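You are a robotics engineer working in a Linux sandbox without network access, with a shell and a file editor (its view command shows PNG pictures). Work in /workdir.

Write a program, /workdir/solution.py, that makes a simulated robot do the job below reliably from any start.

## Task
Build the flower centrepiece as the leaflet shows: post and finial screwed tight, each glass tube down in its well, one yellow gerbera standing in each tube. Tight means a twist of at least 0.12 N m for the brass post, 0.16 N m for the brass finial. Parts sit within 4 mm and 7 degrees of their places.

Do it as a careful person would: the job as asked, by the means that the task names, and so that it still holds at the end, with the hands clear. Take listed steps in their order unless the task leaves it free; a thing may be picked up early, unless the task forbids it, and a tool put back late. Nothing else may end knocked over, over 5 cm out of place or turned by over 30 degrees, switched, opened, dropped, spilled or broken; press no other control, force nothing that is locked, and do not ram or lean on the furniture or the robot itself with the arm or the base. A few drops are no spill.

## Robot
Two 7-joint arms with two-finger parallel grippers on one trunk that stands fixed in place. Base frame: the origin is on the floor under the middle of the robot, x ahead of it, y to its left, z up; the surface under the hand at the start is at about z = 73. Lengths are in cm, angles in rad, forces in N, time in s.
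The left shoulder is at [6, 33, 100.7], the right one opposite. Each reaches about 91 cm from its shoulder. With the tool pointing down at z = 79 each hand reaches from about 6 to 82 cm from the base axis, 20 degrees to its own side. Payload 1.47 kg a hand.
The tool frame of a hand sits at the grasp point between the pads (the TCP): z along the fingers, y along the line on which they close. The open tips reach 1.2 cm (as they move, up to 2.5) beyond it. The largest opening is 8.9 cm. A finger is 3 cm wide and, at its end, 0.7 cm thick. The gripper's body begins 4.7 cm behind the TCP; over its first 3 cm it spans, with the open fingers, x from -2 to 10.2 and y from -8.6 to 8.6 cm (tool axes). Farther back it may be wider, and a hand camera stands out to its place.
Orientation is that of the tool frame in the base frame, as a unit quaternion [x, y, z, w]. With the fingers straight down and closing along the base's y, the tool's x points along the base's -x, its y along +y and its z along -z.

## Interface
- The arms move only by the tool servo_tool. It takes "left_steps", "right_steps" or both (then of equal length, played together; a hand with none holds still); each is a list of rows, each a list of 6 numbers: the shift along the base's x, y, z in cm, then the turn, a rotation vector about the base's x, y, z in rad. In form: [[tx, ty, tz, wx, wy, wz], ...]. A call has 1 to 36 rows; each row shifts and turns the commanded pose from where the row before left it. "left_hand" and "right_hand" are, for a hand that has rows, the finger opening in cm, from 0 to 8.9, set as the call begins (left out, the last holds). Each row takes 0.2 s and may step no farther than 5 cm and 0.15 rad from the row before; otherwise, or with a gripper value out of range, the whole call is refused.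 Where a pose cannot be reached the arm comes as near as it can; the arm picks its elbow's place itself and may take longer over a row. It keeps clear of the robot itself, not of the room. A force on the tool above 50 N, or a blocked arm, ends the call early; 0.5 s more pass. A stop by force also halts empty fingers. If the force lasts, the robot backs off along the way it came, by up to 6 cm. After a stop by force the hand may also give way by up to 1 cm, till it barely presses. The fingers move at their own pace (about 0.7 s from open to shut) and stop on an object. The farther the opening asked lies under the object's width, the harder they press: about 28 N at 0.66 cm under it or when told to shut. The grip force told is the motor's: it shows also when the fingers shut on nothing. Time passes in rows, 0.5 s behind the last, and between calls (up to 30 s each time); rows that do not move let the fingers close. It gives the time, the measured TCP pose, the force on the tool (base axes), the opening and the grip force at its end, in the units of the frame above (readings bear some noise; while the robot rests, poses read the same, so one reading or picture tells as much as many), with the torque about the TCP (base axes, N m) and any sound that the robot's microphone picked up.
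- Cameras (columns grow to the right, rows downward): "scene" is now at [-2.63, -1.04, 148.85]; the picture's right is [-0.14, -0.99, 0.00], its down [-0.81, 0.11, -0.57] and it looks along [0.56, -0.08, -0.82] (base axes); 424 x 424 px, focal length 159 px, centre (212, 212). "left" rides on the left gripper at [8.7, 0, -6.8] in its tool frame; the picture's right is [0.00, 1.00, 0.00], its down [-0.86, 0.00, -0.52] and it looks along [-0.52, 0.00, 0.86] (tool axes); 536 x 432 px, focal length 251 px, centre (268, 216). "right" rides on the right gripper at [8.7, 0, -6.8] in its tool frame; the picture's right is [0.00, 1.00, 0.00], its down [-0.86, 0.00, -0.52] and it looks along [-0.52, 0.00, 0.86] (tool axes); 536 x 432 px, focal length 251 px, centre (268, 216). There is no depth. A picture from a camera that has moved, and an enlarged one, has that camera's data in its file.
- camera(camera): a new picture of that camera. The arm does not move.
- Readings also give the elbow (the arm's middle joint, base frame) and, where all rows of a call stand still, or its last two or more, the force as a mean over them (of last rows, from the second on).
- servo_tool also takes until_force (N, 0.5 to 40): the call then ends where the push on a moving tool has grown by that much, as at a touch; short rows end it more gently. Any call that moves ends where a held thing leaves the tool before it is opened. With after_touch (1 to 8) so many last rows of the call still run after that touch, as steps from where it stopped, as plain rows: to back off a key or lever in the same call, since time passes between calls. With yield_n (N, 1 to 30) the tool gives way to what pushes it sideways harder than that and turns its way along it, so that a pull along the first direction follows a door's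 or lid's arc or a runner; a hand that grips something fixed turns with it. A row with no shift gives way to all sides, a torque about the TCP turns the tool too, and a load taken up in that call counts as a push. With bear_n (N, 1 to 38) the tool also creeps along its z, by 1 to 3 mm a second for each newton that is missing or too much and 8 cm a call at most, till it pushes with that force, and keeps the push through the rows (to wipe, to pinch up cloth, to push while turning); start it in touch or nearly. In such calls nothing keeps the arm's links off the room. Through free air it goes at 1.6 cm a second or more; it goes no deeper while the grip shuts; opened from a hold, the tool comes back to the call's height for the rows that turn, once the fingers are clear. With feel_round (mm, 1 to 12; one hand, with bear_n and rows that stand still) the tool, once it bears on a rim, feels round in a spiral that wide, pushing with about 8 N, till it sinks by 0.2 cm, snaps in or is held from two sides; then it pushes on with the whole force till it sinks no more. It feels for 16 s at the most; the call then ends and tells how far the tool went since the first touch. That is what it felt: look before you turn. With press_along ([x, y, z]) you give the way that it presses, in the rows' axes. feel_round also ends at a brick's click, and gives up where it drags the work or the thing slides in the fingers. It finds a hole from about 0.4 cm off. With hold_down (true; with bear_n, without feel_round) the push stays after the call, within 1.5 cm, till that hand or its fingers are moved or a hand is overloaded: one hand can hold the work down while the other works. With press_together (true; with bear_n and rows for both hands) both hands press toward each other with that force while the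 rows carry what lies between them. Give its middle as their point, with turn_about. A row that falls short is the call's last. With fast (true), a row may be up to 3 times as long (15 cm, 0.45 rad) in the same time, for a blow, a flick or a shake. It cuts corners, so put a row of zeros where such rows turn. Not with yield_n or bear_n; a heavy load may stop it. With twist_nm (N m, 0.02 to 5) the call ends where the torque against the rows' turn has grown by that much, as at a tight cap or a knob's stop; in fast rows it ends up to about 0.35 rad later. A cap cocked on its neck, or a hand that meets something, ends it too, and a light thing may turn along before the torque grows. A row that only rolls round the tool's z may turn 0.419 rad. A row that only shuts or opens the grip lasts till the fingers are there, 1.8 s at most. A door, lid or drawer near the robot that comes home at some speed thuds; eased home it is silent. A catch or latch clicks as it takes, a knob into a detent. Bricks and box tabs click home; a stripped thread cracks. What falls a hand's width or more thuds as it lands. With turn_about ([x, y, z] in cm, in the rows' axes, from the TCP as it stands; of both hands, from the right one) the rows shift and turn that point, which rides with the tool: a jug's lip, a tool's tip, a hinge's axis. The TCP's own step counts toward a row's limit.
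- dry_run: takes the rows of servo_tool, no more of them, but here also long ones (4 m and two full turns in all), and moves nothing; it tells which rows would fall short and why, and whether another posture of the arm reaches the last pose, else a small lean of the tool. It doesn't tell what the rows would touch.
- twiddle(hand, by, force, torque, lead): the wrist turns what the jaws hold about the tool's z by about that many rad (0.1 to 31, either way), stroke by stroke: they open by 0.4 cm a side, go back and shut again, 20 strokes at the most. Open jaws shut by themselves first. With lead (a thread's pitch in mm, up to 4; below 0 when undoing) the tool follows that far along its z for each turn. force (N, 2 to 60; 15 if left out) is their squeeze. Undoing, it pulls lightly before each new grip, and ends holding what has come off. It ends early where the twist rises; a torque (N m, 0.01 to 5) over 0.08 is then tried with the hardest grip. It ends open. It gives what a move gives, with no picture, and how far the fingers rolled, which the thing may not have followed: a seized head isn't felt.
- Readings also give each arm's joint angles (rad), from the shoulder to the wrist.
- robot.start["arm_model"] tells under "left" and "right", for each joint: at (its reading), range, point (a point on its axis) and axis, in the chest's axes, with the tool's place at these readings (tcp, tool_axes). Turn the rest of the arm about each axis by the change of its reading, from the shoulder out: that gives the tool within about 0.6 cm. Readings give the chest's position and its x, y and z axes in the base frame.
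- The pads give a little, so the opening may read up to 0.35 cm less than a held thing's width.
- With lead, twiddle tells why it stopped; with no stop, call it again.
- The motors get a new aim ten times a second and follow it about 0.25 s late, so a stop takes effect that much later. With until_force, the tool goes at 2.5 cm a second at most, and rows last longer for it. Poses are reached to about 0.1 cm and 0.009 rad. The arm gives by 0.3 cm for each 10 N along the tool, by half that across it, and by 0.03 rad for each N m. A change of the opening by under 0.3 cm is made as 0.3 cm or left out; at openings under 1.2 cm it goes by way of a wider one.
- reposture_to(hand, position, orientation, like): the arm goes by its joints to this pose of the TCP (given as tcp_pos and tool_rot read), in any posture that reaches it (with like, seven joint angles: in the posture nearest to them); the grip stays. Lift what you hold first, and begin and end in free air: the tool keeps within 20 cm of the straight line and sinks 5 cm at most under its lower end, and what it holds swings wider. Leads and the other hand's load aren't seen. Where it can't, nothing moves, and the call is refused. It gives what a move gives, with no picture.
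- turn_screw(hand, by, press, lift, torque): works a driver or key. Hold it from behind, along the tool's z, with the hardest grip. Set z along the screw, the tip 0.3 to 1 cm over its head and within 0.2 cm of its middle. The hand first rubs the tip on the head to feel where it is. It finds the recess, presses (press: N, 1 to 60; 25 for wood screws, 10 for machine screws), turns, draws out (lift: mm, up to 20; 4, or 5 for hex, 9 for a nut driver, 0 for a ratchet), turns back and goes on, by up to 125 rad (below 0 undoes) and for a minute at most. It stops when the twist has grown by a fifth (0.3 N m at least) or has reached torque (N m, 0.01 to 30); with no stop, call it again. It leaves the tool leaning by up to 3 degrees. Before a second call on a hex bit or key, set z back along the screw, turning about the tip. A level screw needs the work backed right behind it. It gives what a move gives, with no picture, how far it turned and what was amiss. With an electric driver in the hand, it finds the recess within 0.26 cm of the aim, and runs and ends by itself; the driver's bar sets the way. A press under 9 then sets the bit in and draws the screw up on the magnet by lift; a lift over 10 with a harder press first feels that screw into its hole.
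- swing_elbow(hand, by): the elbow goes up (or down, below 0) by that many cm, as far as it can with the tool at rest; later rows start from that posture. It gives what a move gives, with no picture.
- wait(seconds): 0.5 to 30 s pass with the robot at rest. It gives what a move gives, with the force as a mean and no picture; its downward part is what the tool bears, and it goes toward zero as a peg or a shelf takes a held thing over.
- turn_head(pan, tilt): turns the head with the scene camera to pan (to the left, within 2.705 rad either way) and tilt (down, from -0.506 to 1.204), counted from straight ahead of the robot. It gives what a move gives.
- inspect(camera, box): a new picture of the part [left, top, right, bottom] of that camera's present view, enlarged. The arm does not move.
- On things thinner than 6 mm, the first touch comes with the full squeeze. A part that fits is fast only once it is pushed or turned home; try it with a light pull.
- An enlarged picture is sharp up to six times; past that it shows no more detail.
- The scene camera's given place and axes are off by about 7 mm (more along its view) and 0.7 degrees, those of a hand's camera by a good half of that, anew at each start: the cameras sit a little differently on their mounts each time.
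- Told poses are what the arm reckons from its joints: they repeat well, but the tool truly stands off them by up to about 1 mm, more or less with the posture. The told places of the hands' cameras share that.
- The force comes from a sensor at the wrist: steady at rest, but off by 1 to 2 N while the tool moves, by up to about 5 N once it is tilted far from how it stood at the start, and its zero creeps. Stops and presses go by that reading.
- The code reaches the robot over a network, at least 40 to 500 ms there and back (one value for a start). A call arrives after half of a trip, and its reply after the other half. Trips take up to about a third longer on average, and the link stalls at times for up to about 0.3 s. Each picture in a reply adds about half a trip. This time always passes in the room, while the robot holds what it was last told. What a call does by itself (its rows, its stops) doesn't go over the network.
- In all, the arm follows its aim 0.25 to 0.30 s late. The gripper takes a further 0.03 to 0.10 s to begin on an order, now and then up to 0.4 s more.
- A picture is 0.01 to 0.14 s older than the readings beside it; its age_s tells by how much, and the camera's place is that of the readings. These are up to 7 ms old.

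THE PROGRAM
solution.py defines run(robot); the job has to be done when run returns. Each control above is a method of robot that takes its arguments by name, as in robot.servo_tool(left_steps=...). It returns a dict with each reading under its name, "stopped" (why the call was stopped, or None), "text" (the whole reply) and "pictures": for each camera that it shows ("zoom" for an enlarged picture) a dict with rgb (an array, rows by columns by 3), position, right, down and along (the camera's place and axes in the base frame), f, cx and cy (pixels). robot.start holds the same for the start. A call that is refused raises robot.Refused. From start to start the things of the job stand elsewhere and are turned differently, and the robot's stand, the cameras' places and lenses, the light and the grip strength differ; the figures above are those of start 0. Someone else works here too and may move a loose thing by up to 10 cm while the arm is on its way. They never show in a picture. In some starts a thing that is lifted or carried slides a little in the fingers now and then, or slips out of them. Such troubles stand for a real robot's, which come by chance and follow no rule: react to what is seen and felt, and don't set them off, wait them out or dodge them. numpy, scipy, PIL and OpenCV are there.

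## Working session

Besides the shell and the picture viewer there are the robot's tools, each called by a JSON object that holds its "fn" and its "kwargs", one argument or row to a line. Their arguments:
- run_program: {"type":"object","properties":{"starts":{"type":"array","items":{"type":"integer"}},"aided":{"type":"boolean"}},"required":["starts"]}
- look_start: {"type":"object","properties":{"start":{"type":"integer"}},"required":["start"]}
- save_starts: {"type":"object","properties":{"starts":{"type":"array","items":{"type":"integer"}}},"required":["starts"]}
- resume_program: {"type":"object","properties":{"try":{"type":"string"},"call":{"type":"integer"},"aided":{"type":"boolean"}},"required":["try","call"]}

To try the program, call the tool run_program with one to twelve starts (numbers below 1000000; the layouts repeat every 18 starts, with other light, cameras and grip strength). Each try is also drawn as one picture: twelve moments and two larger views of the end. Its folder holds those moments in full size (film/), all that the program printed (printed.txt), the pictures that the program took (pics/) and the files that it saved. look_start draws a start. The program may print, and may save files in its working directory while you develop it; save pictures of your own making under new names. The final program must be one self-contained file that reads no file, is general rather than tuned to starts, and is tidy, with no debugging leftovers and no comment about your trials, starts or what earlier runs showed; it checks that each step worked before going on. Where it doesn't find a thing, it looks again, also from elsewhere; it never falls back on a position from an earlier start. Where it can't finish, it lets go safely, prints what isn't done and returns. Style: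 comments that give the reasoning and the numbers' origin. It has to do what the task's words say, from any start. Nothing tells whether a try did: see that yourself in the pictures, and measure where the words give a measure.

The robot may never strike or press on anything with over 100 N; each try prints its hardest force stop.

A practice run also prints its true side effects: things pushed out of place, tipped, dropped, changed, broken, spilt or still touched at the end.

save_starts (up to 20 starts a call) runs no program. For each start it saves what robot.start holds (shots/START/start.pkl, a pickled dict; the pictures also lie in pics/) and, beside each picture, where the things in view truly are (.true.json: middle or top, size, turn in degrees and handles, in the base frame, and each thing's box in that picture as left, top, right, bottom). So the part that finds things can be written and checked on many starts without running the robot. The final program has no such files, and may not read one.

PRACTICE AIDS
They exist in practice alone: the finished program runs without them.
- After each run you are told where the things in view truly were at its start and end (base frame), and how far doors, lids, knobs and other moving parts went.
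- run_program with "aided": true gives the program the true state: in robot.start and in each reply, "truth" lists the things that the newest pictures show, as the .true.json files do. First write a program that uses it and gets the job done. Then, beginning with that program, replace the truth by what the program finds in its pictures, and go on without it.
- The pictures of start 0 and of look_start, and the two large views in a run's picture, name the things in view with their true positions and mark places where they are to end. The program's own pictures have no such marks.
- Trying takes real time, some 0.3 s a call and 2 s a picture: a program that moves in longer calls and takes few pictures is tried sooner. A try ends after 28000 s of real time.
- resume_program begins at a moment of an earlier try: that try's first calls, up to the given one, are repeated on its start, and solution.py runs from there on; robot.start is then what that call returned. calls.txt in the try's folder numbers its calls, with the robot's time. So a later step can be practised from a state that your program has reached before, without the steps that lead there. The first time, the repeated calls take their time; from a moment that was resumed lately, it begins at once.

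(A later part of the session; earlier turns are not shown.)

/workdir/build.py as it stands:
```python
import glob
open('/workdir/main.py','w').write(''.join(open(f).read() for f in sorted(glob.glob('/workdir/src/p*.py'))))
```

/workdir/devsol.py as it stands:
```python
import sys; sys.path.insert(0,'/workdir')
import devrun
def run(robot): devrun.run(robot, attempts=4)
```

{"fn": "run_program", "kwargs": {
  "starts": [84,85,86,87,88,89,90,91,92,93,94,95]
}}

```text
start 84: the program ran to its end; ended at 1468 s after 790 calls; force stops 0; side effects: none; picture: runs/060_start84/film.png
truly, at the start (base frame, cm): marble foot middle [61.6, -17.4, 74.5], turned -94.0 degrees; five-ring tube holder middle [66.9, -48.9, 73.8], turned -118.0 degrees; glass flower tube middle [40.9, -11.0, 78.0], turned -55.0 degrees; glass flower tube middle [48.4, -19.2, 78.0], turned -168.0 degrees; glass flower tube middle [41.7, -21.2, 78.0], turned -75.0 degrees; glass flower tube middle [45.5, -48.7, 78.0], turned -44.0 degrees; glass flower tube middle [40.6, -15.9, 78.0], turned -60.0 degrees; yellow silk gerbera middle [42.2, 1.3, 75.9], turned -63.0 degrees; yellow silk gerbera middle [46.4, 8.3, 75.9], turned 117.0 degrees; yellow silk gerbera middle [53.0, 3.6, 75.9], turned -63.0 degrees; yellow silk gerbera middle [57.2, 10.5, 75.9], turned 117.0 degrees; yellow silk gerbera middle [63.8, 5.8, 75.9], turned -63.0 degrees; brass post middle [44.4, -41.0, 74.1], turned -159.0 degrees; brass finial middle [33.2, -33.4, 74.4], turned -36.0 degrees; wooden flower rest middle [52.4, 6.5, 74.6], turned -78.0 degrees; wooden tube stand middle [54.0, -32.8, 73.8], turned -90.0 degrees
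truly, at the end (base frame, cm): marble foot middle [61.7, -17.4, 74.5], turned -95.0 degrees; five-ring tube holder middle [61.7, -17.9, 81.1], turned -95.0 degrees; glass flower tube middle [61.2, -23.3, 79.0], turned -55.0 degrees; glass flower tube middle [65.7, -12.8, 79.0], turned -168.0 degrees; glass flower tube middle [58.6, -12.2, 79.0], turned -45.0 degrees; glass flower tube middle [67.3, -19.8, 79.0], turned -44.0 degrees; glass flower tube middle [55.9, -18.7, 79.0], turned -120.0 degrees; yellow silk gerbera middle [66.0, -12.3, 82.6], turned -40.0 degrees; yellow silk gerbera middle [58.6, -11.6, 82.6], turned -41.0 degrees; yellow silk gerbera middle [67.6, -19.3, 82.6], turned -61.0 degrees; yellow silk gerbera middle [55.5, -19.1, 82.6], turned -40.0 degrees; yellow silk gerbera middle [61.2, -23.9, 82.6], turned -54.0 degrees; brass finial middle [61.7, -17.4, 83.3], turned -73.0 degrees; crank knob middle [42.5, 32.0, 74.7], turned -90.0 degrees; spinner crank middle [42.5, 41.9, 74.4], turned -90.0 degrees; brake button middle [41.5, 51.0, 74.2], turned -90.0 degrees
The centrepiece is built.

start 85: the program ran to its end; ended at 1235 s after 684 calls; force stops 0; side effects: none; picture: runs/060_start85/film.png
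truly, at the start (base frame, cm): marble foot middle [45.5, -19.5, 74.5], turned 3.0 degrees; five-ring tube holder middle [51.5, -45.7, 73.8], turned -1.0 degrees; glass flower tube middle [32.1, -16.8, 78.0], turned 76.0 degrees; glass flower tube middle [29.3, -7.3, 78.0], turned 18.0 degrees; glass flower tube middle [29.3, -38.7, 78.0], turned 167.0 degrees; glass flower tube middle [38.4, -39.0, 78.0], turned -143.0 degrees; glass flower tube middle [63.5, -22.8, 78.0], turned 103.0 degrees; yellow silk gerbera middle [36.8, 6.7, 75.9], turned -70.0 degrees; yellow silk gerbera middle [41.9, 13.0, 75.9], turned 110.0 degrees; yellow silk gerbera middle [47.8, 7.5, 75.9], turned -70.0 degrees; yellow silk gerbera middle [52.8, 13.8, 75.9], turned 110.0 degrees; yellow silk gerbera middle [58.7, 8.2, 75.9], turned -70.0 degrees; brass post middle [38.4, -44.8, 74.1], turned 2.0 degrees; brass finial middle [29.3, -45.2, 74.4], turned -38.0 degrees; wooden tube stand middle [44.0, -32.8, 73.8], turned -90.0 degrees; wooden flower rest middle [47.6, 10.4, 74.6], turned -86.0 degrees
truly, at the end (base frame, cm): marble foot middle [45.3, -19.6, 74.5], turned 3.0 degrees; five-ring tube holder middle [45.9, -19.5, 81.1], turned 3.0 degrees; glass flower tube middle [51.4, -19.2, 79.0], turned 76.0 degrees; glass flower tube middle [40.3, -16.3, 79.0], turned 17.0 degrees; glass flower tube middle [47.5, -25.2, 79.0], turned 137.0 degrees; glass flower tube middle [40.6, -23.4, 79.0], turned -142.0 degrees; glass flower tube middle [46.9, -13.8, 79.0], turned 134.0 degrees; yellow silk gerbera middle [51.8, -18.8, 82.6], turned -35.0 degrees; yellow silk gerbera middle [46.9, -13.2, 82.6], turned -40.0 degrees; yellow silk gerbera middle [47.6, -25.7, 82.6], turned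 -29.0 degrees; yellow silk gerbera middle [40.3, -16.8, 82.6], turned -36.0 degrees; yellow silk gerbera middle [40.0, -23.4, 82.6], turned -34.0 degrees; brass finial middle [45.3, -19.6, 83.3], turned -11.0 degrees; crank knob middle [32.5, 32.0, 74.7], turned -90.0 degrees; spinner crank middle [32.5, 41.9, 74.4], turned -90.0 degrees; spinner lid middle [50.5, 37.2, 74.9], turned -90.0 degrees
The centrepiece is built.

start 86: the program ran to its end; ended at 1517 s after 776 calls; force stops 0; side effects: none; picture: runs/060_start86/film.png
truly, at the start (base frame, cm): marble foot middle [51.2, -7.3, 74.5], turned 11.0 degrees; five-ring tube holder middle [65.4, -46.5, 73.8], turned -177.0 degrees; glass flower tube middle [49.4, -39.4, 78.0], turned 89.0 degrees; glass flower tube middle [58.7, -31.9, 78.0], turned -163.0 degrees; glass flower tube middle [41.6, -41.9, 78.0], turned 22.0 degrees; glass flower tube middle [70.1, -13.7, 78.0], turned 180.0 degrees; glass flower tube middle [72.5, -8.4, 78.0], turned -9.0 degrees; yellow silk gerbera middle [45.4, 13.6, 75.9], turned -63.0 degrees; yellow silk gerbera middle [49.6, 20.5, 75.9], turned 117.0 degrees; yellow silk gerbera middle [56.2, 15.8, 75.9], turned -63.0 degrees; yellow silk gerbera middle [60.4, 22.7, 75.9], turned 117.0 degrees; yellow silk gerbera middle [67.0, 18.0, 75.9], turned -63.0 degrees; brass post middle [36.4, -32.0, 74.1], turned 162.0 degrees; brass finial middle [44.2, -32.9, 74.4], turned -163.0 degrees; wooden tube stand middle [54.0, -22.8, 73.8], turned -90.0 degrees; wooden flower rest middle [55.6, 18.7, 74.6], turned -79.0 degrees
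truly, at the end (base frame, cm): marble foot middle [50.9, -7.5, 74.5], turned 10.0 degrees; five-ring tube holder middle [50.4, -7.2, 81.1], turned 154.0 degrees; glass flower tube middle [46.8, -11.8, 79.0], turned 88.0 degrees; glass flower tube middle [45.6, -4.8, 79.0], turned -163.0 degrees; glass flower tube middle [53.7, -12.7, 79.0], turned 7.0 degrees; glass flower tube middle [56.8, -6.5, 79.0], turned 149.0 degrees; glass flower tube middle [51.8, -1.5, 79.0], turned -24.0 degrees; yellow silk gerbera middle [53.7, -13.3, 82.6], turned 1.0 degrees; yellow silk gerbera middle [52.2, -1.2, 82.6], turned -44.0 degrees; yellow silk gerbera middle [57.4, -6.6, 82.6], turned -61.0 degrees; yellow silk gerbera middle [45.0, -5.0, 82.6], turned -25.0 degrees; yellow silk gerbera middle [46.2, -12.0, 82.6], turned -50.0 degrees; brass post middle [50.9, -7.5, 78.9], turned -89.0 degrees; brass finial middle [50.9, -7.5, 83.3], turned 89.0 degrees; crank knob middle [42.5, 42.0, 74.7], turned -90.0 degrees; spinner crank middle [42.5, 51.9, 74.4], turned -90.0 degrees
The centrepiece is built.

start 87: the program ran to its end; ended at 1797 s after 1140 calls; force stops 0; side effects: none; picture: runs/060_start87/film.png
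truly, at the start (base frame, cm): marble foot middle [43.1, -21.2, 74.5], turned 1.0 degrees; five-ring tube holder middle [53.0, -60.4, 73.8], turned 175.0 degrees; glass flower tube middle [59.0, -23.1, 78.0], turned -60.0 degrees; glass flower tube middle [32.3, -54.1, 78.0], turned -66.0 degrees; glass flower tube middle [67.2, -30.0, 78.0], turned -135.0 degrees; glass flower tube middle [61.7, -10.6, 78.0], turned 92.0 degrees; glass flower tube middle [68.6, -42.3, 78.0], turned 114.0 degrees; yellow silk gerbera middle [36.7, -1.0, 75.9], turned -57.0 degrees; yellow silk gerbera middle [40.2, 6.3, 75.9], turned 123.0 degrees; yellow silk gerbera middle [47.2, 2.3, 75.9], turned -57.0 degrees; yellow silk gerbera middle [50.7, 9.6, 75.9], turned 123.0 degrees; yellow silk gerbera middle [57.7, 5.5, 75.9], turned -57.0 degrees; brass post middle [56.8, -44.5, 74.1], turned 180.0 degrees; brass finial middle [40.0, -59.2, 74.4], turned -82.0 degrees; wooden flower rest middle [46.3, 5.1, 74.6], turned -73.0 degrees; wooden tube stand middle [49.0, -37.8, 73.8], turned -90.0 degrees
truly, at the end (base frame, cm): marble foot middle [43.1, -21.2, 74.5], turned 1.0 degrees; five-ring tube holder middle [42.7, -20.9, 81.1], turned 141.0 degrees; glass flower tube middle [49.1, -21.4, 79.0], turned -52.0 degrees; glass flower tube middle [44.8, -27.0, 79.0], turned -95.0 degrees; glass flower tube middle [38.3, -17.6, 79.0], turned -131.0 degrees; glass flower tube middle [45.1, -15.6, 79.0], turned 125.0 degrees; glass flower tube middle [38.2, -24.7, 79.0], turned 119.0 degrees; yellow silk gerbera middle [44.3, -26.8, 82.5], turned -30.0 degrees; yellow silk gerbera middle [45.8, -15.6, 82.6], turned -33.0 degrees; yellow silk gerbera middle [49.4, -21.9, 82.5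], turned -55.0 degrees; yellow silk gerbera middle [37.9, -17.3, 82.5], turned -13.0 degrees; yellow silk gerbera middle [37.6, -25.0, 82.6], turned -17.0 degrees; brass finial middle [43.1, -21.2, 83.3], turned -163.0 degrees; brake button middle [36.5, 46.0, 74.2], turned -90.0 degrees; spinner crank middle [37.5, 36.9, 74.4], turned -90.0 degrees; crank knob middle [37.5, 27.0, 74.7], turned -90.0 degrees
Setback: the finial is not where it was.
Not done: a flower upright (it leans by 11 degrees), a flower upright (it leans by 7 degrees), a flower upright (it leans by 9 degrees).

start 88: the program ran to its end; ended at 2245 s after 1153 calls; force stops 0; side effects: none; picture: runs/060_start88/film.png
truly, at the start (base frame, cm): marble foot middle [52.0, -13.7, 74.5], turned -9.0 degrees; five-ring tube holder middle [59.6, -41.3, 73.8], turned -7.0 degrees; glass flower tube middle [34.5, -2.9, 78.0], turned 128.0 degrees; glass flower tube middle [67.2, -7.1, 78.0], turned -9.0 degrees; glass flower tube middle [36.6, -41.8, 78.0], turned -24.0 degrees; glass flower tube middle [66.5, -17.5, 78.0], turned 24.0 degrees; glass flower tube middle [66.0, -26.9, 78.0], turned 38.0 degrees; yellow silk gerbera middle [43.2, 10.1, 75.9], turned -74.0 degrees; yellow silk gerbera middle [48.7, 16.1, 75.9], turned 106.0 degrees; yellow silk gerbera middle [54.2, 10.1, 75.9], turned -74.0 degrees; yellow silk gerbera middle [59.7, 16.1, 75.9], turned 106.0 degrees; yellow silk gerbera middle [65.2, 10.1, 75.9], turned -74.0 degrees; brass post middle [43.7, -46.8, 74.1], turned -37.0 degrees; brass finial middle [33.8, -13.5, 74.4], turned 47.0 degrees; wooden tube stand middle [49.0, -27.8, 73.8], turned -90.0 degrees; wooden flower rest middle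 [54.2, 13.1, 74.6], turned -90.0 degrees
truly, at the end (base frame, cm): marble foot middle [51.9, -13.7, 74.5], turned -10.0 degrees; five-ring tube holder middle [52.6, -13.8, 81.1], turned -10.0 degrees; glass flower tube middle [47.8, -9.3, 79.0], turned 128.0 degrees; glass flower tube middle [54.8, -8.4, 79.0], turned 5.0 degrees; glass flower tube middle [46.6, -16.3, 79.0], turned -24.0 degrees; glass flower tube middle [69.5, -22.0, 74.3], turned -167.0 degrees; glass flower tube middle [52.9, -19.6, 79.0], turned -45.0 degrees; yellow silk gerbera middle [43.2, 10.1, 75.9], turned -74.0 degrees; yellow silk gerbera middle [48.7, 16.1, 75.9], turned 106.0 degrees; yellow silk gerbera middle [54.2, 10.1, 75.9], turned -74.0 degrees; yellow silk gerbera middle [59.7, 16.1, 75.9], turned 106.0 degrees; yellow silk gerbera middle [65.2, 10.1, 75.9], turned -74.0 degrees; brass post middle [51.9, -13.7, 78.9], turned 13.0 degrees; brass finial middle [51.9, -13.7, 83.3], turned -5.0 degrees; crank knob middle [37.5, 37.0, 74.7], turned -90.0 degrees; spinner crank middle [37.5, 46.9, 74.4], turned -90.0 degrees
Setback: the tube slipped out of the fingers.
Setback: there is no room to take the tube.
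Setback: there is no room to take the tube.
Setback: there is no room to take the tube.
Setback: there is no room to take the tube.
Setback: there is no room to take the tube.
Not done: tube 5, flower 1, flower 2, flower 3, flower 4, flower 5, last look.

start 89: the program ran to its end; ended at 1401 s after 728 calls; force stops 0; side effects: none; picture: runs/060_start89/film.png
truly, at the start (base frame, cm): marble foot middle [60.1, -14.1, 74.5], turned 10.0 degrees; five-ring tube holder middle [60.0, -44.4, 73.8], turned 133.0 degrees; glass flower tube middle [45.6, -14.8, 78.0], turned 134.0 degrees; glass flower tube middle [44.1, -7.7, 78.0], turned 134.0 degrees; glass flower tube middle [42.8, -38.1, 78.0], turned 67.0 degrees; glass flower tube middle [74.0, -5.6, 78.0], turned 86.0 degrees; glass flower tube middle [74.1, -37.7, 78.0], turned 137.0 degrees; yellow silk gerbera middle [43.9, 9.9, 75.9], turned -72.0 degrees; yellow silk gerbera middle [49.1, 16.1, 75.9], turned 108.0 degrees; yellow silk gerbera middle [54.9, 10.4, 75.9], turned -72.0 degrees; yellow silk gerbera middle [60.1, 16.6, 75.9], turned 108.0 degrees; yellow silk gerbera middle [65.9, 10.9, 75.9], turned -72.0 degrees; brass post middle [41.1, -20.3, 74.1], turned -170.0 degrees; brass finial middle [40.3, -30.2, 74.4], turned 134.0 degrees; wooden tube stand middle [59.0, -27.8, 73.8], turned -90.0 degrees; wooden flower rest middle [54.8, 13.4, 74.6], turned -87.0 degrees
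truly, at the end (base frame, cm): marble foot middle [60.1, -14.1, 74.5], turned 9.0 degrees; five-ring tube holder middle [59.6, -13.8, 81.1], turned 153.0 degrees; glass flower tube middle [66.0, -13.2, 79.0], turned 135.0 degrees; glass flower tube middle [54.7, -11.4, 79.0], turned 134.0 degrees; glass flower tube middle [62.9, -19.4, 79.0], turned 53.0 degrees; glass flower tube middle [61.0, -8.2, 79.0], turned 65.0 degrees; glass flower tube middle [55.8, -18.3, 79.0], turned 137.0 degrees; yellow silk gerbera middle [55.3, -18.5, 82.6], turned -39.0 degrees; yellow silk gerbera middle [54.2, -11.4, 82.6], turned -35.0 degrees; yellow silk gerbera middle [62.8, -20.0, 82.6], turned -25.0 degrees; yellow silk gerbera middle [61.2, -7.6, 82.6], turned -30.0 degrees; yellow silk gerbera middle [66.5, -12.9, 82.6], turned -55.0 degrees; brass finial middle [60.1, -14.1, 83.3], turned 115.0 degrees; crank knob middle [47.5, 37.0, 74.7], turned -90.0 degrees; spinner crank middle [47.5, 46.9, 74.4], turned -90.0 degrees; brake button middle [46.5, 56.0, 74.2], turned -90.0 degrees
The centrepiece is built.

start 90: the program ran to its end; ended at 1254 s after 689 calls; force stops 0; side effects: none; picture: runs/060_start90/film.png
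truly, at the start (base frame, cm): marble foot middle [49.5, -6.4, 74.5], turned 6.0 degrees; five-ring tube holder middle [61.9, -39.1, 73.8], turned -151.0 degrees; glass flower tube middle [42.0, -30.4, 78.0], turned -15.0 degrees; glass flower tube middle [36.4, -14.8, 78.0], turned -39.0 degrees; glass flower tube middle [33.1, -2.3, 78.0], turned 4.0 degrees; glass flower tube middle [33.2, -28.6, 78.0], turned -178.0 degrees; glass flower tube middle [62.5, -8.7, 78.0], turned 22.0 degrees; yellow silk gerbera middle [42.8, 19.8, 75.9], turned -86.0 degrees; yellow silk gerbera middle [49.4, 24.5, 75.9], turned 94.0 degrees; yellow silk gerbera middle [53.6, 17.5, 75.9], turned -86.0 degrees; yellow silk gerbera middle [60.1, 22.3, 75.9], turned 94.0 degrees; yellow silk gerbera middle [64.3, 15.3, 75.9], turned -86.0 degrees; brass post middle [41.1, -38.1, 74.1], turned -136.0 degrees; brass finial middle [32.7, -39.3, 74.4], turned 166.0 degrees; wooden tube stand middle [49.0, -22.8, 73.8], turned -90.0 degrees; wooden flower rest middle [54.2, 20.5, 74.6], turned -102.0 degrees
truly, at the end (base frame, cm): marble foot middle [49.6, -6.3, 74.5], turned 5.0 degrees; five-ring tube holder middle [49.2, -6.7, 81.1], turned -138.0 degrees; glass flower tube middle [45.1, -10.3, 79.0], turned -15.0 degrees; glass flower tube middle [50.8, -0.4, 79.0], turned -39.0 degrees; glass flower tube middle [44.4, -3.2, 79.0], turned 5.0 degrees; glass flower tube middle [52.0, -11.8, 79.0], turned 151.0 degrees; glass flower tube middle [55.5, -5.7, 79.0], turned 23.0 degrees; yellow silk gerbera middle [44.6, -10.7, 82.6], turned -64.0 degrees; yellow silk gerbera middle [44.2, -2.7, 82.6], turned -24.0 degrees; yellow silk gerbera middle [56.1, -5.6, 82.6], turned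 -65.0 degrees; yellow silk gerbera middle [51.0, 0.1, 82.6], turned -45.0 degrees; yellow silk gerbera middle [52.0, -12.4, 82.6], turned -30.0 degrees; brass post middle [49.6, -6.3, 78.9], turned -15.0 degrees; brass finial middle [49.6, -6.3, 83.3], turned 99.0 degrees; crank knob middle [37.5, 42.0, 74.7], turned -90.0 degrees; spinner crank middle [37.5, 51.9, 74.4], turned -90.0 degrees
The centrepiece is built.

start 91: the program ran to its end; ended at 1871 s after 979 calls; force stops 0; side effects: none; picture: runs/060_start91/film.png
truly, at the start (base frame, cm): marble foot middle [46.1, -7.5, 74.5], turned -19.0 degrees; five-ring tube holder middle [57.1, -43.8, 73.8], turned -171.0 degrees; glass flower tube middle [68.0, -23.3, 74.3], turned -80.0 degrees; glass flower tube middle [32.8, 7.7, 78.0], turned -150.0 degrees; glass flower tube middle [59.7, -9.1, 78.0], turned 179.0 degrees; glass flower tube middle [35.2, -34.2, 78.0], turned -126.0 degrees; glass flower tube middle [68.4, -10.6, 78.0], turned -103.0 degrees; yellow silk gerbera middle [45.5, 14.0, 75.9], turned -69.0 degrees; yellow silk gerbera middle [50.4, 20.4, 75.9], turned 111.0 degrees; yellow silk gerbera middle [56.5, 15.1, 75.9], turned -69.0 degrees; yellow silk gerbera middle [61.4, 21.5, 75.9], turned 111.0 degrees; yellow silk gerbera middle [67.4, 16.1, 75.9], turned -69.0 degrees; brass post middle [34.7, -39.0, 74.1], turned 175.0 degrees; brass finial middle [44.9, -34.4, 74.4], turned 103.0 degrees; wooden tube stand middle [48.2, -24.1, 73.8], turned -86.0 degrees; wooden flower rest middle [56.2, 18.0, 74.6], turned -84.0 degrees
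truly, at the end (base frame, cm): marble foot middle [46.1, -7.5, 74.5], turned -19.0 degrees; five-ring tube holder middle [45.5, -7.7, 81.1], turned -163.0 degrees; glass flower tube middle [51.8, -9.5, 79.0], turned 165.0 degrees; glass flower tube middle [42.7, -2.6, 79.0], turned -165.0 degrees; glass flower tube middle [49.6, -2.7, 79.0], turned -167.0 degrees; glass flower tube middle [45.9, -13.5, 79.0], turned -126.0 degrees; glass flower tube middle [40.3, -9.3, 79.0], turned -105.0 degrees; yellow silk gerbera middle [52.3, -9.5, 82.6], turned -60.0 degrees; yellow silk gerbera middle [39.9, -9.7, 82.6], turned -35.0 degrees; yellow silk gerbera middle [45.7, -14.0, 82.6], turned -56.0 degrees; yellow silk gerbera middle [42.6, -2.0, 82.6], turned -45.0 degrees; yellow silk gerbera middle [50.0, -2.3, 82.6], turned -76.0 degrees; brass post middle [46.1, -7.5, 78.9], turned -12.0 degrees; brass finial middle [46.1, -7.5, 83.3], turned 128.0 degrees; crank knob middle [37.5, 42.0, 74.7], turned -90.0 degrees; spinner crank middle [37.5, 51.9, 74.4], turned -90.0 degrees
Setback: the finial slipped out of the fingers.
The centrepiece is built.

start 92: the program ran to its end; ended at 1343 s after 735 calls; force stops 0; side effects: none; picture: runs/060_start92/film.png
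truly, at the start (base frame, cm): marble foot middle [59.4, -22.2, 74.5], turned -2.0 degrees; five-ring tube holder middle [63.7, -51.6, 73.8], turned 2.0 degrees; glass flower tube middle [45.2, -21.0, 78.0], turned -86.0 degrees; glass flower tube middle [51.5, -50.4, 78.0], turned -110.0 degrees; glass flower tube middle [72.2, -39.7, 78.0], turned -71.0 degrees; glass flower tube middle [44.6, -54.2, 78.0], turned -44.0 degrees; glass flower tube middle [51.1, -56.4, 78.0], turned 137.0 degrees; yellow silk gerbera middle [44.4, -1.7, 75.9], turned -60.0 degrees; yellow silk gerbera middle [48.2, 5.4, 75.9], turned 120.0 degrees; yellow silk gerbera middle [55.1, 1.0, 75.9], turned -60.0 degrees; yellow silk gerbera middle [58.9, 8.2, 75.9], turned 120.0 degrees; yellow silk gerbera middle [65.7, 3.8, 75.9], turned -60.0 degrees; brass post middle [34.1, -37.1, 74.1], turned 137.0 degrees; brass finial middle [49.9, -44.3, 74.4], turned 60.0 degrees; wooden flower rest middle [54.3, 3.9, 74.6], turned -75.0 degrees; wooden tube stand middle [54.0, -37.8, 73.8], turned -90.0 degrees
truly, at the end (base frame, cm): marble foot middle [59.4, -22.3, 74.5], turned -3.0 degrees; five-ring tube holder middle [60.0, -22.3, 81.1], turned -4.0 degrees; glass flower tube middle [61.5, -16.7, 79.0], turned -55.0 degrees; glass flower tube middle [54.3, -25.5, 79.0], turned -155.0 degrees; glass flower tube middle [54.8, -18.5, 79.0], turned -70.0 degrees; glass flower tube middle [65.4, -22.5, 79.0], turned -43.0 degrees; glass flower tube middle [60.9, -28.1, 79.0], turned 107.0 degrees; yellow silk gerbera middle [65.9, -22.6, 82.6], turned -39.0 degrees; yellow silk gerbera middle [61.9, -16.2, 82.6], turned -40.0 degrees; yellow silk gerbera middle [60.6, -28.5, 82.6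], turned -34.0 degrees; yellow silk gerbera middle [54.2, -18.4, 82.6], turned -40.0 degrees; yellow silk gerbera middle [53.8, -25.6, 82.6], turned -55.0 degrees; brass finial middle [59.4, -22.3, 83.3], turned 70.0 degrees; brake button middle [41.5, 46.0, 74.2], turned -90.0 degrees; spinner crank middle [42.5, 36.9, 74.4], turned -90.0 degrees; crank knob middle [42.5, 27.0, 74.7], turned -90.0 degrees
The centrepiece is built.

start 93: the program ran to its end; ended at 1305 s after 748 calls; force stops 0; side effects: none; picture: runs/060_start93/film.png
truly, at the start (base frame, cm): marble foot middle [50.3, -12.4, 74.5], turned 1.0 degrees; five-ring tube holder middle [58.5, -41.3, 73.8], turned 111.0 degrees; glass flower tube middle [33.6, -18.9, 78.0], turned 64.0 degrees; glass flower tube middle [64.0, -20.4, 78.0], turned 2.0 degrees; glass flower tube middle [32.8, -11.7, 78.0], turned 35.0 degrees; glass flower tube middle [43.4, -48.0, 78.0], turned 150.0 degrees; glass flower tube middle [66.5, -13.7, 78.0], turned 97.0 degrees; yellow silk gerbera middle [35.6, 10.6, 75.9], turned -80.0 degrees; yellow silk gerbera middle [41.6, 16.0, 75.9], turned 100.0 degrees; yellow silk gerbera middle [46.5, 9.6, 75.9], turned -80.0 degrees; yellow silk gerbera middle [52.6, 15.0, 75.9], turned 100.0 degrees; yellow silk gerbera middle [57.5, 8.5, 75.9], turned -80.0 degrees; brass post middle [37.7, -3.9, 74.1], turned -50.0 degrees; brass finial middle [38.6, -35.1, 74.4], turned 39.0 degrees; wooden tube stand middle [49.0, -27.8, 73.8], turned -90.0 degrees; wooden flower rest middle [46.8, 12.5, 74.6], turned -95.0 degrees
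truly, at the end (base frame, cm): marble foot middle [50.2, -12.4, 74.5], turned 0.0 degrees; five-ring tube holder middle [49.8, -12.0, 81.1], turned 145.0 degrees; glass flower tube middle [45.4, -16.0, 79.0], turned 65.0 degrees; glass flower tube middle [56.2, -12.4, 79.0], turned 2.0 degrees; glass flower tube middle [45.3, -8.9, 79.0], turned 35.0 degrees; glass flower tube middle [52.1, -18.0, 79.0], turned 121.0 degrees; glass flower tube middle [52.0, -6.7, 79.0], turned 127.0 degrees; yellow silk gerbera middle [44.9, -16.3, 82.6], turned -71.0 degrees; yellow silk gerbera middle [45.1, -8.3, 82.6], turned -30.0 degrees; yellow silk gerbera middle [56.7, -12.1, 82.6], turned -51.0 degrees; yellow silk gerbera middle [52.0, -6.1, 82.6], turned -30.0 degrees; yellow silk gerbera middle [52.1, -18.6, 82.6], turned -35.0 degrees; brass post middle [50.2, -12.4, 78.9], turned -2.0 degrees; brass finial middle [50.2, -12.4, 83.3], turned 4.0 degrees; crank knob middle [37.5, 37.0, 74.7], turned -90.0 degrees; spinner crank middle [37.5, 46.9, 74.4], turned -90.0 degrees
The centrepiece is built.

start 94: the program ran to its end; ended at 1841 s after 950 calls; force stops 0; side effects: none; picture: runs/060_start94/film.png
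truly, at the start (base frame, cm): marble foot middle [48.4, -12.7, 74.5], turned -7.0 degrees; five-ring tube holder middle [53.0, -47.0, 73.8], turned 177.0 degrees; glass flower tube middle [34.5, -41.2, 78.0], turned 87.0 degrees; glass flower tube middle [35.3, -5.3, 78.0], turned -81.0 degrees; glass flower tube middle [33.9, -19.8, 78.0], turned -137.0 degrees; glass flower tube middle [69.9, -46.3, 78.0], turned 21.0 degrees; glass flower tube middle [61.3, -8.3, 78.0], turned 72.0 degrees; yellow silk gerbera middle [34.4, 10.0, 75.9], turned -70.0 degrees; yellow silk gerbera middle [39.4, 16.4, 75.9], turned 110.0 degrees; yellow silk gerbera middle [45.3, 10.9, 75.9], turned -70.0 degrees; yellow silk gerbera middle [50.4, 17.2, 75.9], turned 110.0 degrees; yellow silk gerbera middle [56.3, 11.7, 75.9], turned -70.0 degrees; brass post middle [42.0, -43.6, 74.1], turned 98.0 degrees; brass finial middle [35.9, -34.7, 74.4], turned 145.0 degrees; wooden flower rest middle [45.1, 13.8, 74.6], turned -86.0 degrees; wooden tube stand middle [49.0, -27.8, 73.8], turned -90.0 degrees
truly, at the end (base frame, cm): marble foot middle [48.3, -12.7, 74.5], turned -7.0 degrees; five-ring tube holder middle [47.9, -13.0, 81.1], turned -152.0 degrees; glass flower tube middle [49.4, -18.6, 79.0], turned 64.0 degrees; glass flower tube middle [44.0, -8.6, 79.0], turned -81.0 degrees; glass flower tube middle [43.0, -15.6, 79.0], turned -137.0 degrees; glass flower tube middle [54.3, -13.6, 79.0], turned 6.0 degrees; glass flower tube middle [50.9, -7.4, 79.0], turned 102.0 degrees; yellow silk gerbera middle [42.5, -15.8, 82.6], turned -38.0 degrees; yellow silk gerbera middle [43.5, -8.7, 82.6], turned -50.0 degrees; yellow silk gerbera middle [49.4, -19.2, 82.6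], turned -30.0 degrees; yellow silk gerbera middle [51.5, -7.3, 82.6], turned -27.0 degrees; yellow silk gerbera middle [54.9, -13.6, 82.6], turned -70.0 degrees; brass post middle [48.3, -12.7, 78.9], turned 8.0 degrees; brass finial middle [48.3, -12.7, 83.3], turned 50.0 degrees; crank knob middle [37.5, 37.0, 74.7], turned -90.0 degrees; spinner crank middle [37.5, 46.9, 74.4], turned -90.0 degrees
Setback: the post is not where it was.
Setback: the tube slipped out of the fingers.
The centrepiece is built.

start 95: the program ran to its end; ended at 1380 s after 763 calls; force stops 0; side effects: none; picture: runs/060_start95/film.png
truly, at the start (base frame, cm): marble foot middle [54.7, -6.8, 74.5], turned -95.0 degrees; five-ring tube holder middle [63.0, -36.9, 73.8], turned 80.0 degrees; glass flower tube middle [35.4, -39.4, 78.0], turned -115.0 degrees; glass flower tube middle [69.1, -12.6, 78.0], turned 140.0 degrees; glass flower tube middle [49.5, -30.8, 78.0], turned 22.0 degrees; glass flower tube middle [71.6, -19.1, 78.0], turned -109.0 degrees; glass flower tube middle [69.6, 1.9, 78.0], turned 82.0 degrees; yellow silk gerbera middle [44.1, 17.1, 75.9], turned -74.0 degrees; yellow silk gerbera middle [49.5, 23.1, 75.9], turned 106.0 degrees; yellow silk gerbera middle [55.1, 17.2, 75.9], turned -74.0 degrees; yellow silk gerbera middle [60.5, 23.2, 75.9], turned 106.0 degrees; yellow silk gerbera middle [66.1, 17.2, 75.9], turned -74.0 degrees; brass post middle [41.2, -32.4, 74.1], turned -38.0 degrees; brass finial middle [43.4, -41.7, 74.4], turned 56.0 degrees; wooden flower rest middle [55.0, 20.1, 74.6], turned -90.0 degrees; wooden tube stand middle [54.0, -22.8, 73.8], turned -90.0 degrees
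truly, at the end (base frame, cm): marble foot middle [54.7, -6.7, 74.5], turned -96.0 degrees; five-ring tube holder middle [55.1, -6.3, 81.1], turned 47.0 degrees; glass flower tube middle [60.2, -9.2, 79.0], turned -114.0 degrees; glass flower tube middle [58.7, -2.3, 79.0], turned 139.0 degrees; glass flower tube middle [54.0, -12.7, 79.0], turned 22.0 degrees; glass flower tube middle [48.8, -8.0, 79.0], turned -108.0 degrees; glass flower tube middle [51.7, -1.5, 79.0], turned 82.0 degrees; yellow silk gerbera middle [53.6, -13.1, 82.6], turned -60.0 degrees; yellow silk gerbera middle [48.2, -8.1, 82.6], turned -34.0 degrees; yellow silk gerbera middle [60.7, -9.2, 82.6], turned -90.0 degrees; yellow silk gerbera middle [51.2, -1.4, 82.6], turned -70.0 degrees; yellow silk gerbera middle [59.1, -2.0, 82.6], turned -60.0 degrees; brass post middle [54.7, -6.7, 78.9], turned 11.0 degrees; brass finial middle [54.7, -6.7, 83.3], turned 24.0 degrees; crank knob middle [42.5, 42.0, 74.7], turned -90.0 degrees; spinner crank middle [42.5, 51.9, 74.4], turned -90.0 degrees
The centrepiece is built.
```

View /workdir/runs/060_start88/film.png

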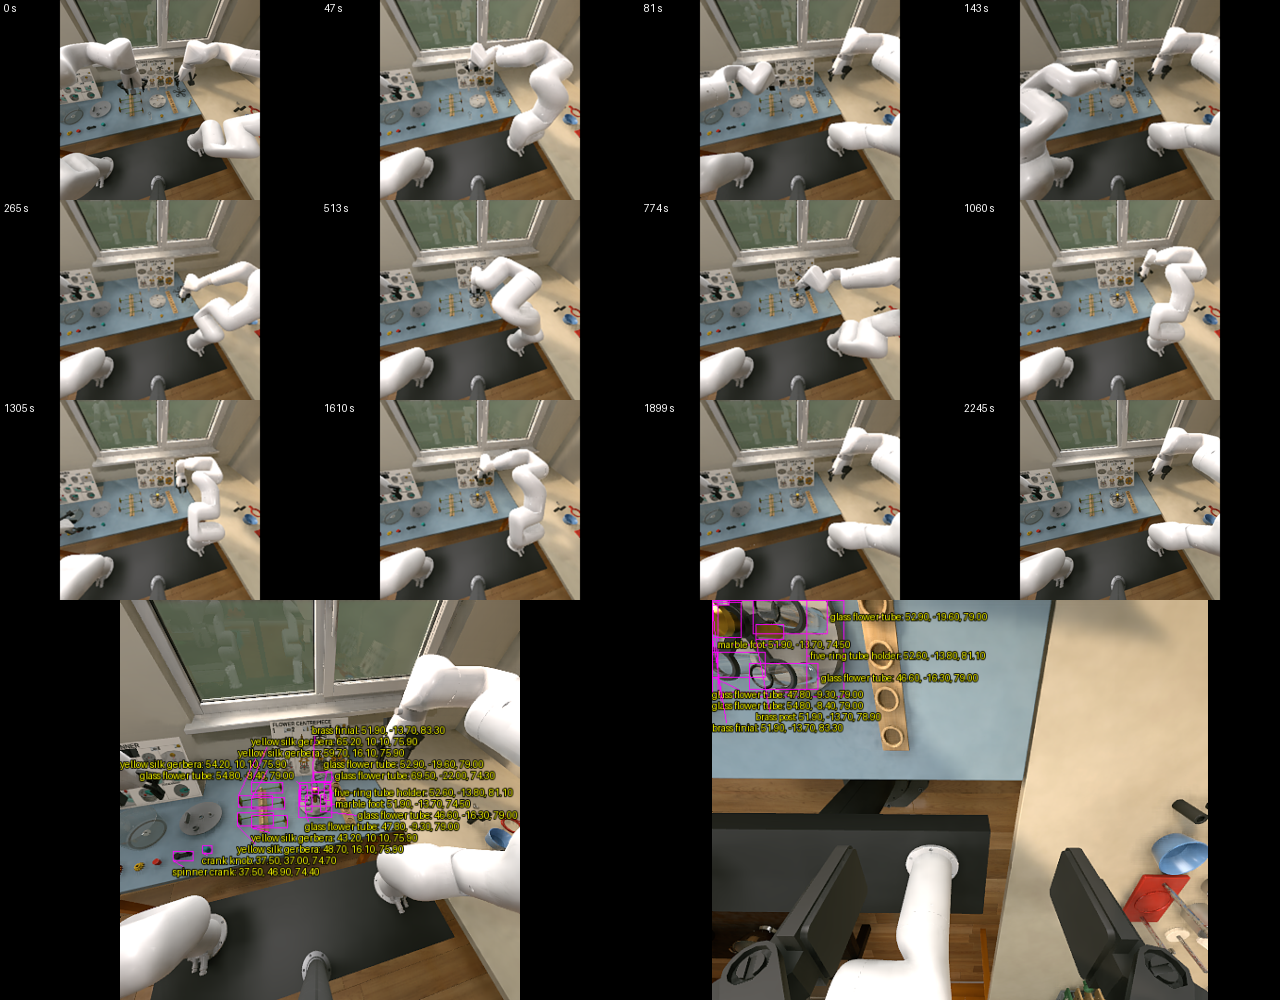

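```bash
cd /workdir; awk '{print $4}' runs/060_start87/calls.txt | sort | uniq -c; grep -n twiddle runs/060_start87/calls.txt; python3 build.py; cp devsol.py solution.py; sed -i 's/, attempts=4//' solution.py devsol.py
```

```text
     36 camera
    129 inspect
     16 reposture_to
    686 servo_tool
      8 twiddle
    265 wait
175:175 316.8 s twiddle
176:176 358.5 s twiddle
457:457 763.6 s twiddle
458:458 824.4 s twiddle
459:459 870.5 s twiddle
473:473 898.2 s twiddle
482:482 918.1 s twiddle
575:575 1027.3 s twiddle
```

{"fn": "run_program", "kwargs": {
  "starts": [87,88],
  "aided": true
}}

```text
start 87: the program ran to its end; ended at 1229 s after 710 calls; force stops 0; side effects: none; picture: runs/061_start87/film.png
truly, at the start (base frame, cm): marble foot middle [43.1, -21.2, 74.5], turned 1.0 degrees; five-ring tube holder middle [53.0, -60.4, 73.8], turned 175.0 degrees; glass flower tube middle [59.0, -23.1, 78.0], turned -60.0 degrees; glass flower tube middle [32.3, -54.1, 78.0], turned -66.0 degrees; glass flower tube middle [67.2, -30.0, 78.0], turned -135.0 degrees; glass flower tube middle [61.7, -10.6, 78.0], turned 92.0 degrees; glass flower tube middle [68.6, -42.3, 78.0], turned 114.0 degrees; yellow silk gerbera middle [36.7, -1.0, 75.9], turned -57.0 degrees; yellow silk gerbera middle [40.2, 6.3, 75.9], turned 123.0 degrees; yellow silk gerbera middle [47.2, 2.3, 75.9], turned -57.0 degrees; yellow silk gerbera middle [50.7, 9.6, 75.9], turned 123.0 degrees; yellow silk gerbera middle [57.7, 5.5, 75.9], turned -57.0 degrees; brass post middle [56.8, -44.5, 74.1], turned 180.0 degrees; brass finial middle [40.0, -59.2, 74.4], turned -82.0 degrees; wooden flower rest middle [46.3, 5.1, 74.6], turned -73.0 degrees; wooden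 tube stand middle [49.0, -37.8, 73.8], turned -90.0 degrees
truly, at the end (base frame, cm): marble foot middle [43.1, -21.2, 74.5], turned 1.0 degrees; five-ring tube holder middle [42.6, -21.0, 81.1], turned 145.0 degrees; glass flower tube middle [49.0, -21.1, 79.0], turned -60.0 degrees; glass flower tube middle [45.0, -27.0, 79.0], turned -97.0 degrees; glass flower tube middle [38.2, -17.8, 79.0], turned -134.0 degrees; glass flower tube middle [44.8, -15.4, 79.0], turned 122.0 degrees; glass flower tube middle [38.3, -24.9, 79.0], turned 113.0 degrees; yellow silk gerbera middle [44.9, -27.6, 82.6], turned -29.0 degrees; yellow silk gerbera middle [44.8, -14.9, 82.5], turned -40.0 degrees; yellow silk gerbera middle [49.5, -20.8, 82.5], turned -39.0 degrees; yellow silk gerbera middle [37.6, -17.7, 82.6], turned -37.0 degrees; yellow silk gerbera middle [38.5, -25.4, 82.6], turned -40.0 degrees; brass finial middle [43.1, -21.2, 83.3], turned -113.0 degrees; brake button middle [36.5, 46.0, 74.2], turned -90.0 degrees; spinner crank middle [37.5, 36.9, 74.4], turned -90.0 degrees; crank knob middle [37.5, 27.0, 74.7], turned -90.0 degrees
The centrepiece is built.
calls 708 pictures 109 time 1228 cpu 58

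start 88: the program ran to its end; ended at 1880 s after 1023 calls; force stops 0; side effects: none; picture: runs/061_start88/film.png
truly, at the start (base frame, cm): marble foot middle [52.0, -13.7, 74.5], turned -9.0 degrees; five-ring tube holder middle [59.6, -41.3, 73.8], turned -7.0 degrees; glass flower tube middle [34.5, -2.9, 78.0], turned 128.0 degrees; glass flower tube middle [67.2, -7.1, 78.0], turned -9.0 degrees; glass flower tube middle [36.6, -41.8, 78.0], turned -24.0 degrees; glass flower tube middle [66.5, -17.5, 78.0], turned 24.0 degrees; glass flower tube middle [66.0, -26.9, 78.0], turned 38.0 degrees; yellow silk gerbera middle [43.2, 10.1, 75.9], turned -74.0 degrees; yellow silk gerbera middle [48.7, 16.1, 75.9], turned 106.0 degrees; yellow silk gerbera middle [54.2, 10.1, 75.9], turned -74.0 degrees; yellow silk gerbera middle [59.7, 16.1, 75.9], turned 106.0 degrees; yellow silk gerbera middle [65.2, 10.1, 75.9], turned -74.0 degrees; brass post middle [43.7, -46.8, 74.1], turned -37.0 degrees; brass finial middle [33.8, -13.5, 74.4], turned 47.0 degrees; wooden tube stand middle [49.0, -27.8, 73.8], turned -90.0 degrees; wooden flower rest middle [54.2, 13.1, 74.6], turned -90.0 degrees
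truly, at the end (base frame, cm): marble foot middle [51.9, -13.7, 74.5], turned -10.0 degrees; five-ring tube holder middle [52.5, -13.8, 81.1], turned -10.0 degrees; glass flower tube middle [46.5, -16.4, 79.0], turned 128.0 degrees; glass flower tube middle [54.6, -8.4, 79.0], turned 1.0 degrees; glass flower tube middle [52.7, -19.7, 79.0], turned -18.0 degrees; glass flower tube middle [57.9, -14.7, 79.0], turned 15.0 degrees; glass flower tube middle [47.8, -9.4, 79.0], turned 43.0 degrees; yellow silk gerbera middle [52.9, -20.2, 82.6], turned -40.0 degrees; yellow silk gerbera middle [46.1, -16.9, 82.6], turned -40.0 degrees; yellow silk gerbera middle [58.3, -14.5, 82.6], turned -75.0 degrees; yellow silk gerbera middle [47.9, -8.9, 82.5], turned -35.0 degrees; yellow silk gerbera middle [54.9, -7.9, 82.6], turned -10.0 degrees; brass post middle [51.9, -13.7, 78.9], turned 20.0 degrees; brass finial middle [51.9, -13.7, 83.3], turned 10.0 degrees; crank knob middle [37.5, 37.0, 74.7], turned -90.0 degrees; spinner crank middle [37.5, 46.9, 74.4], turned -90.0 degrees
Setback: the tube slipped out of the fingers.
Setback: the tube slipped out of the fingers.
The centrepiece is built.
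calls 1021 pictures 169 time 1879 cpu 131
```

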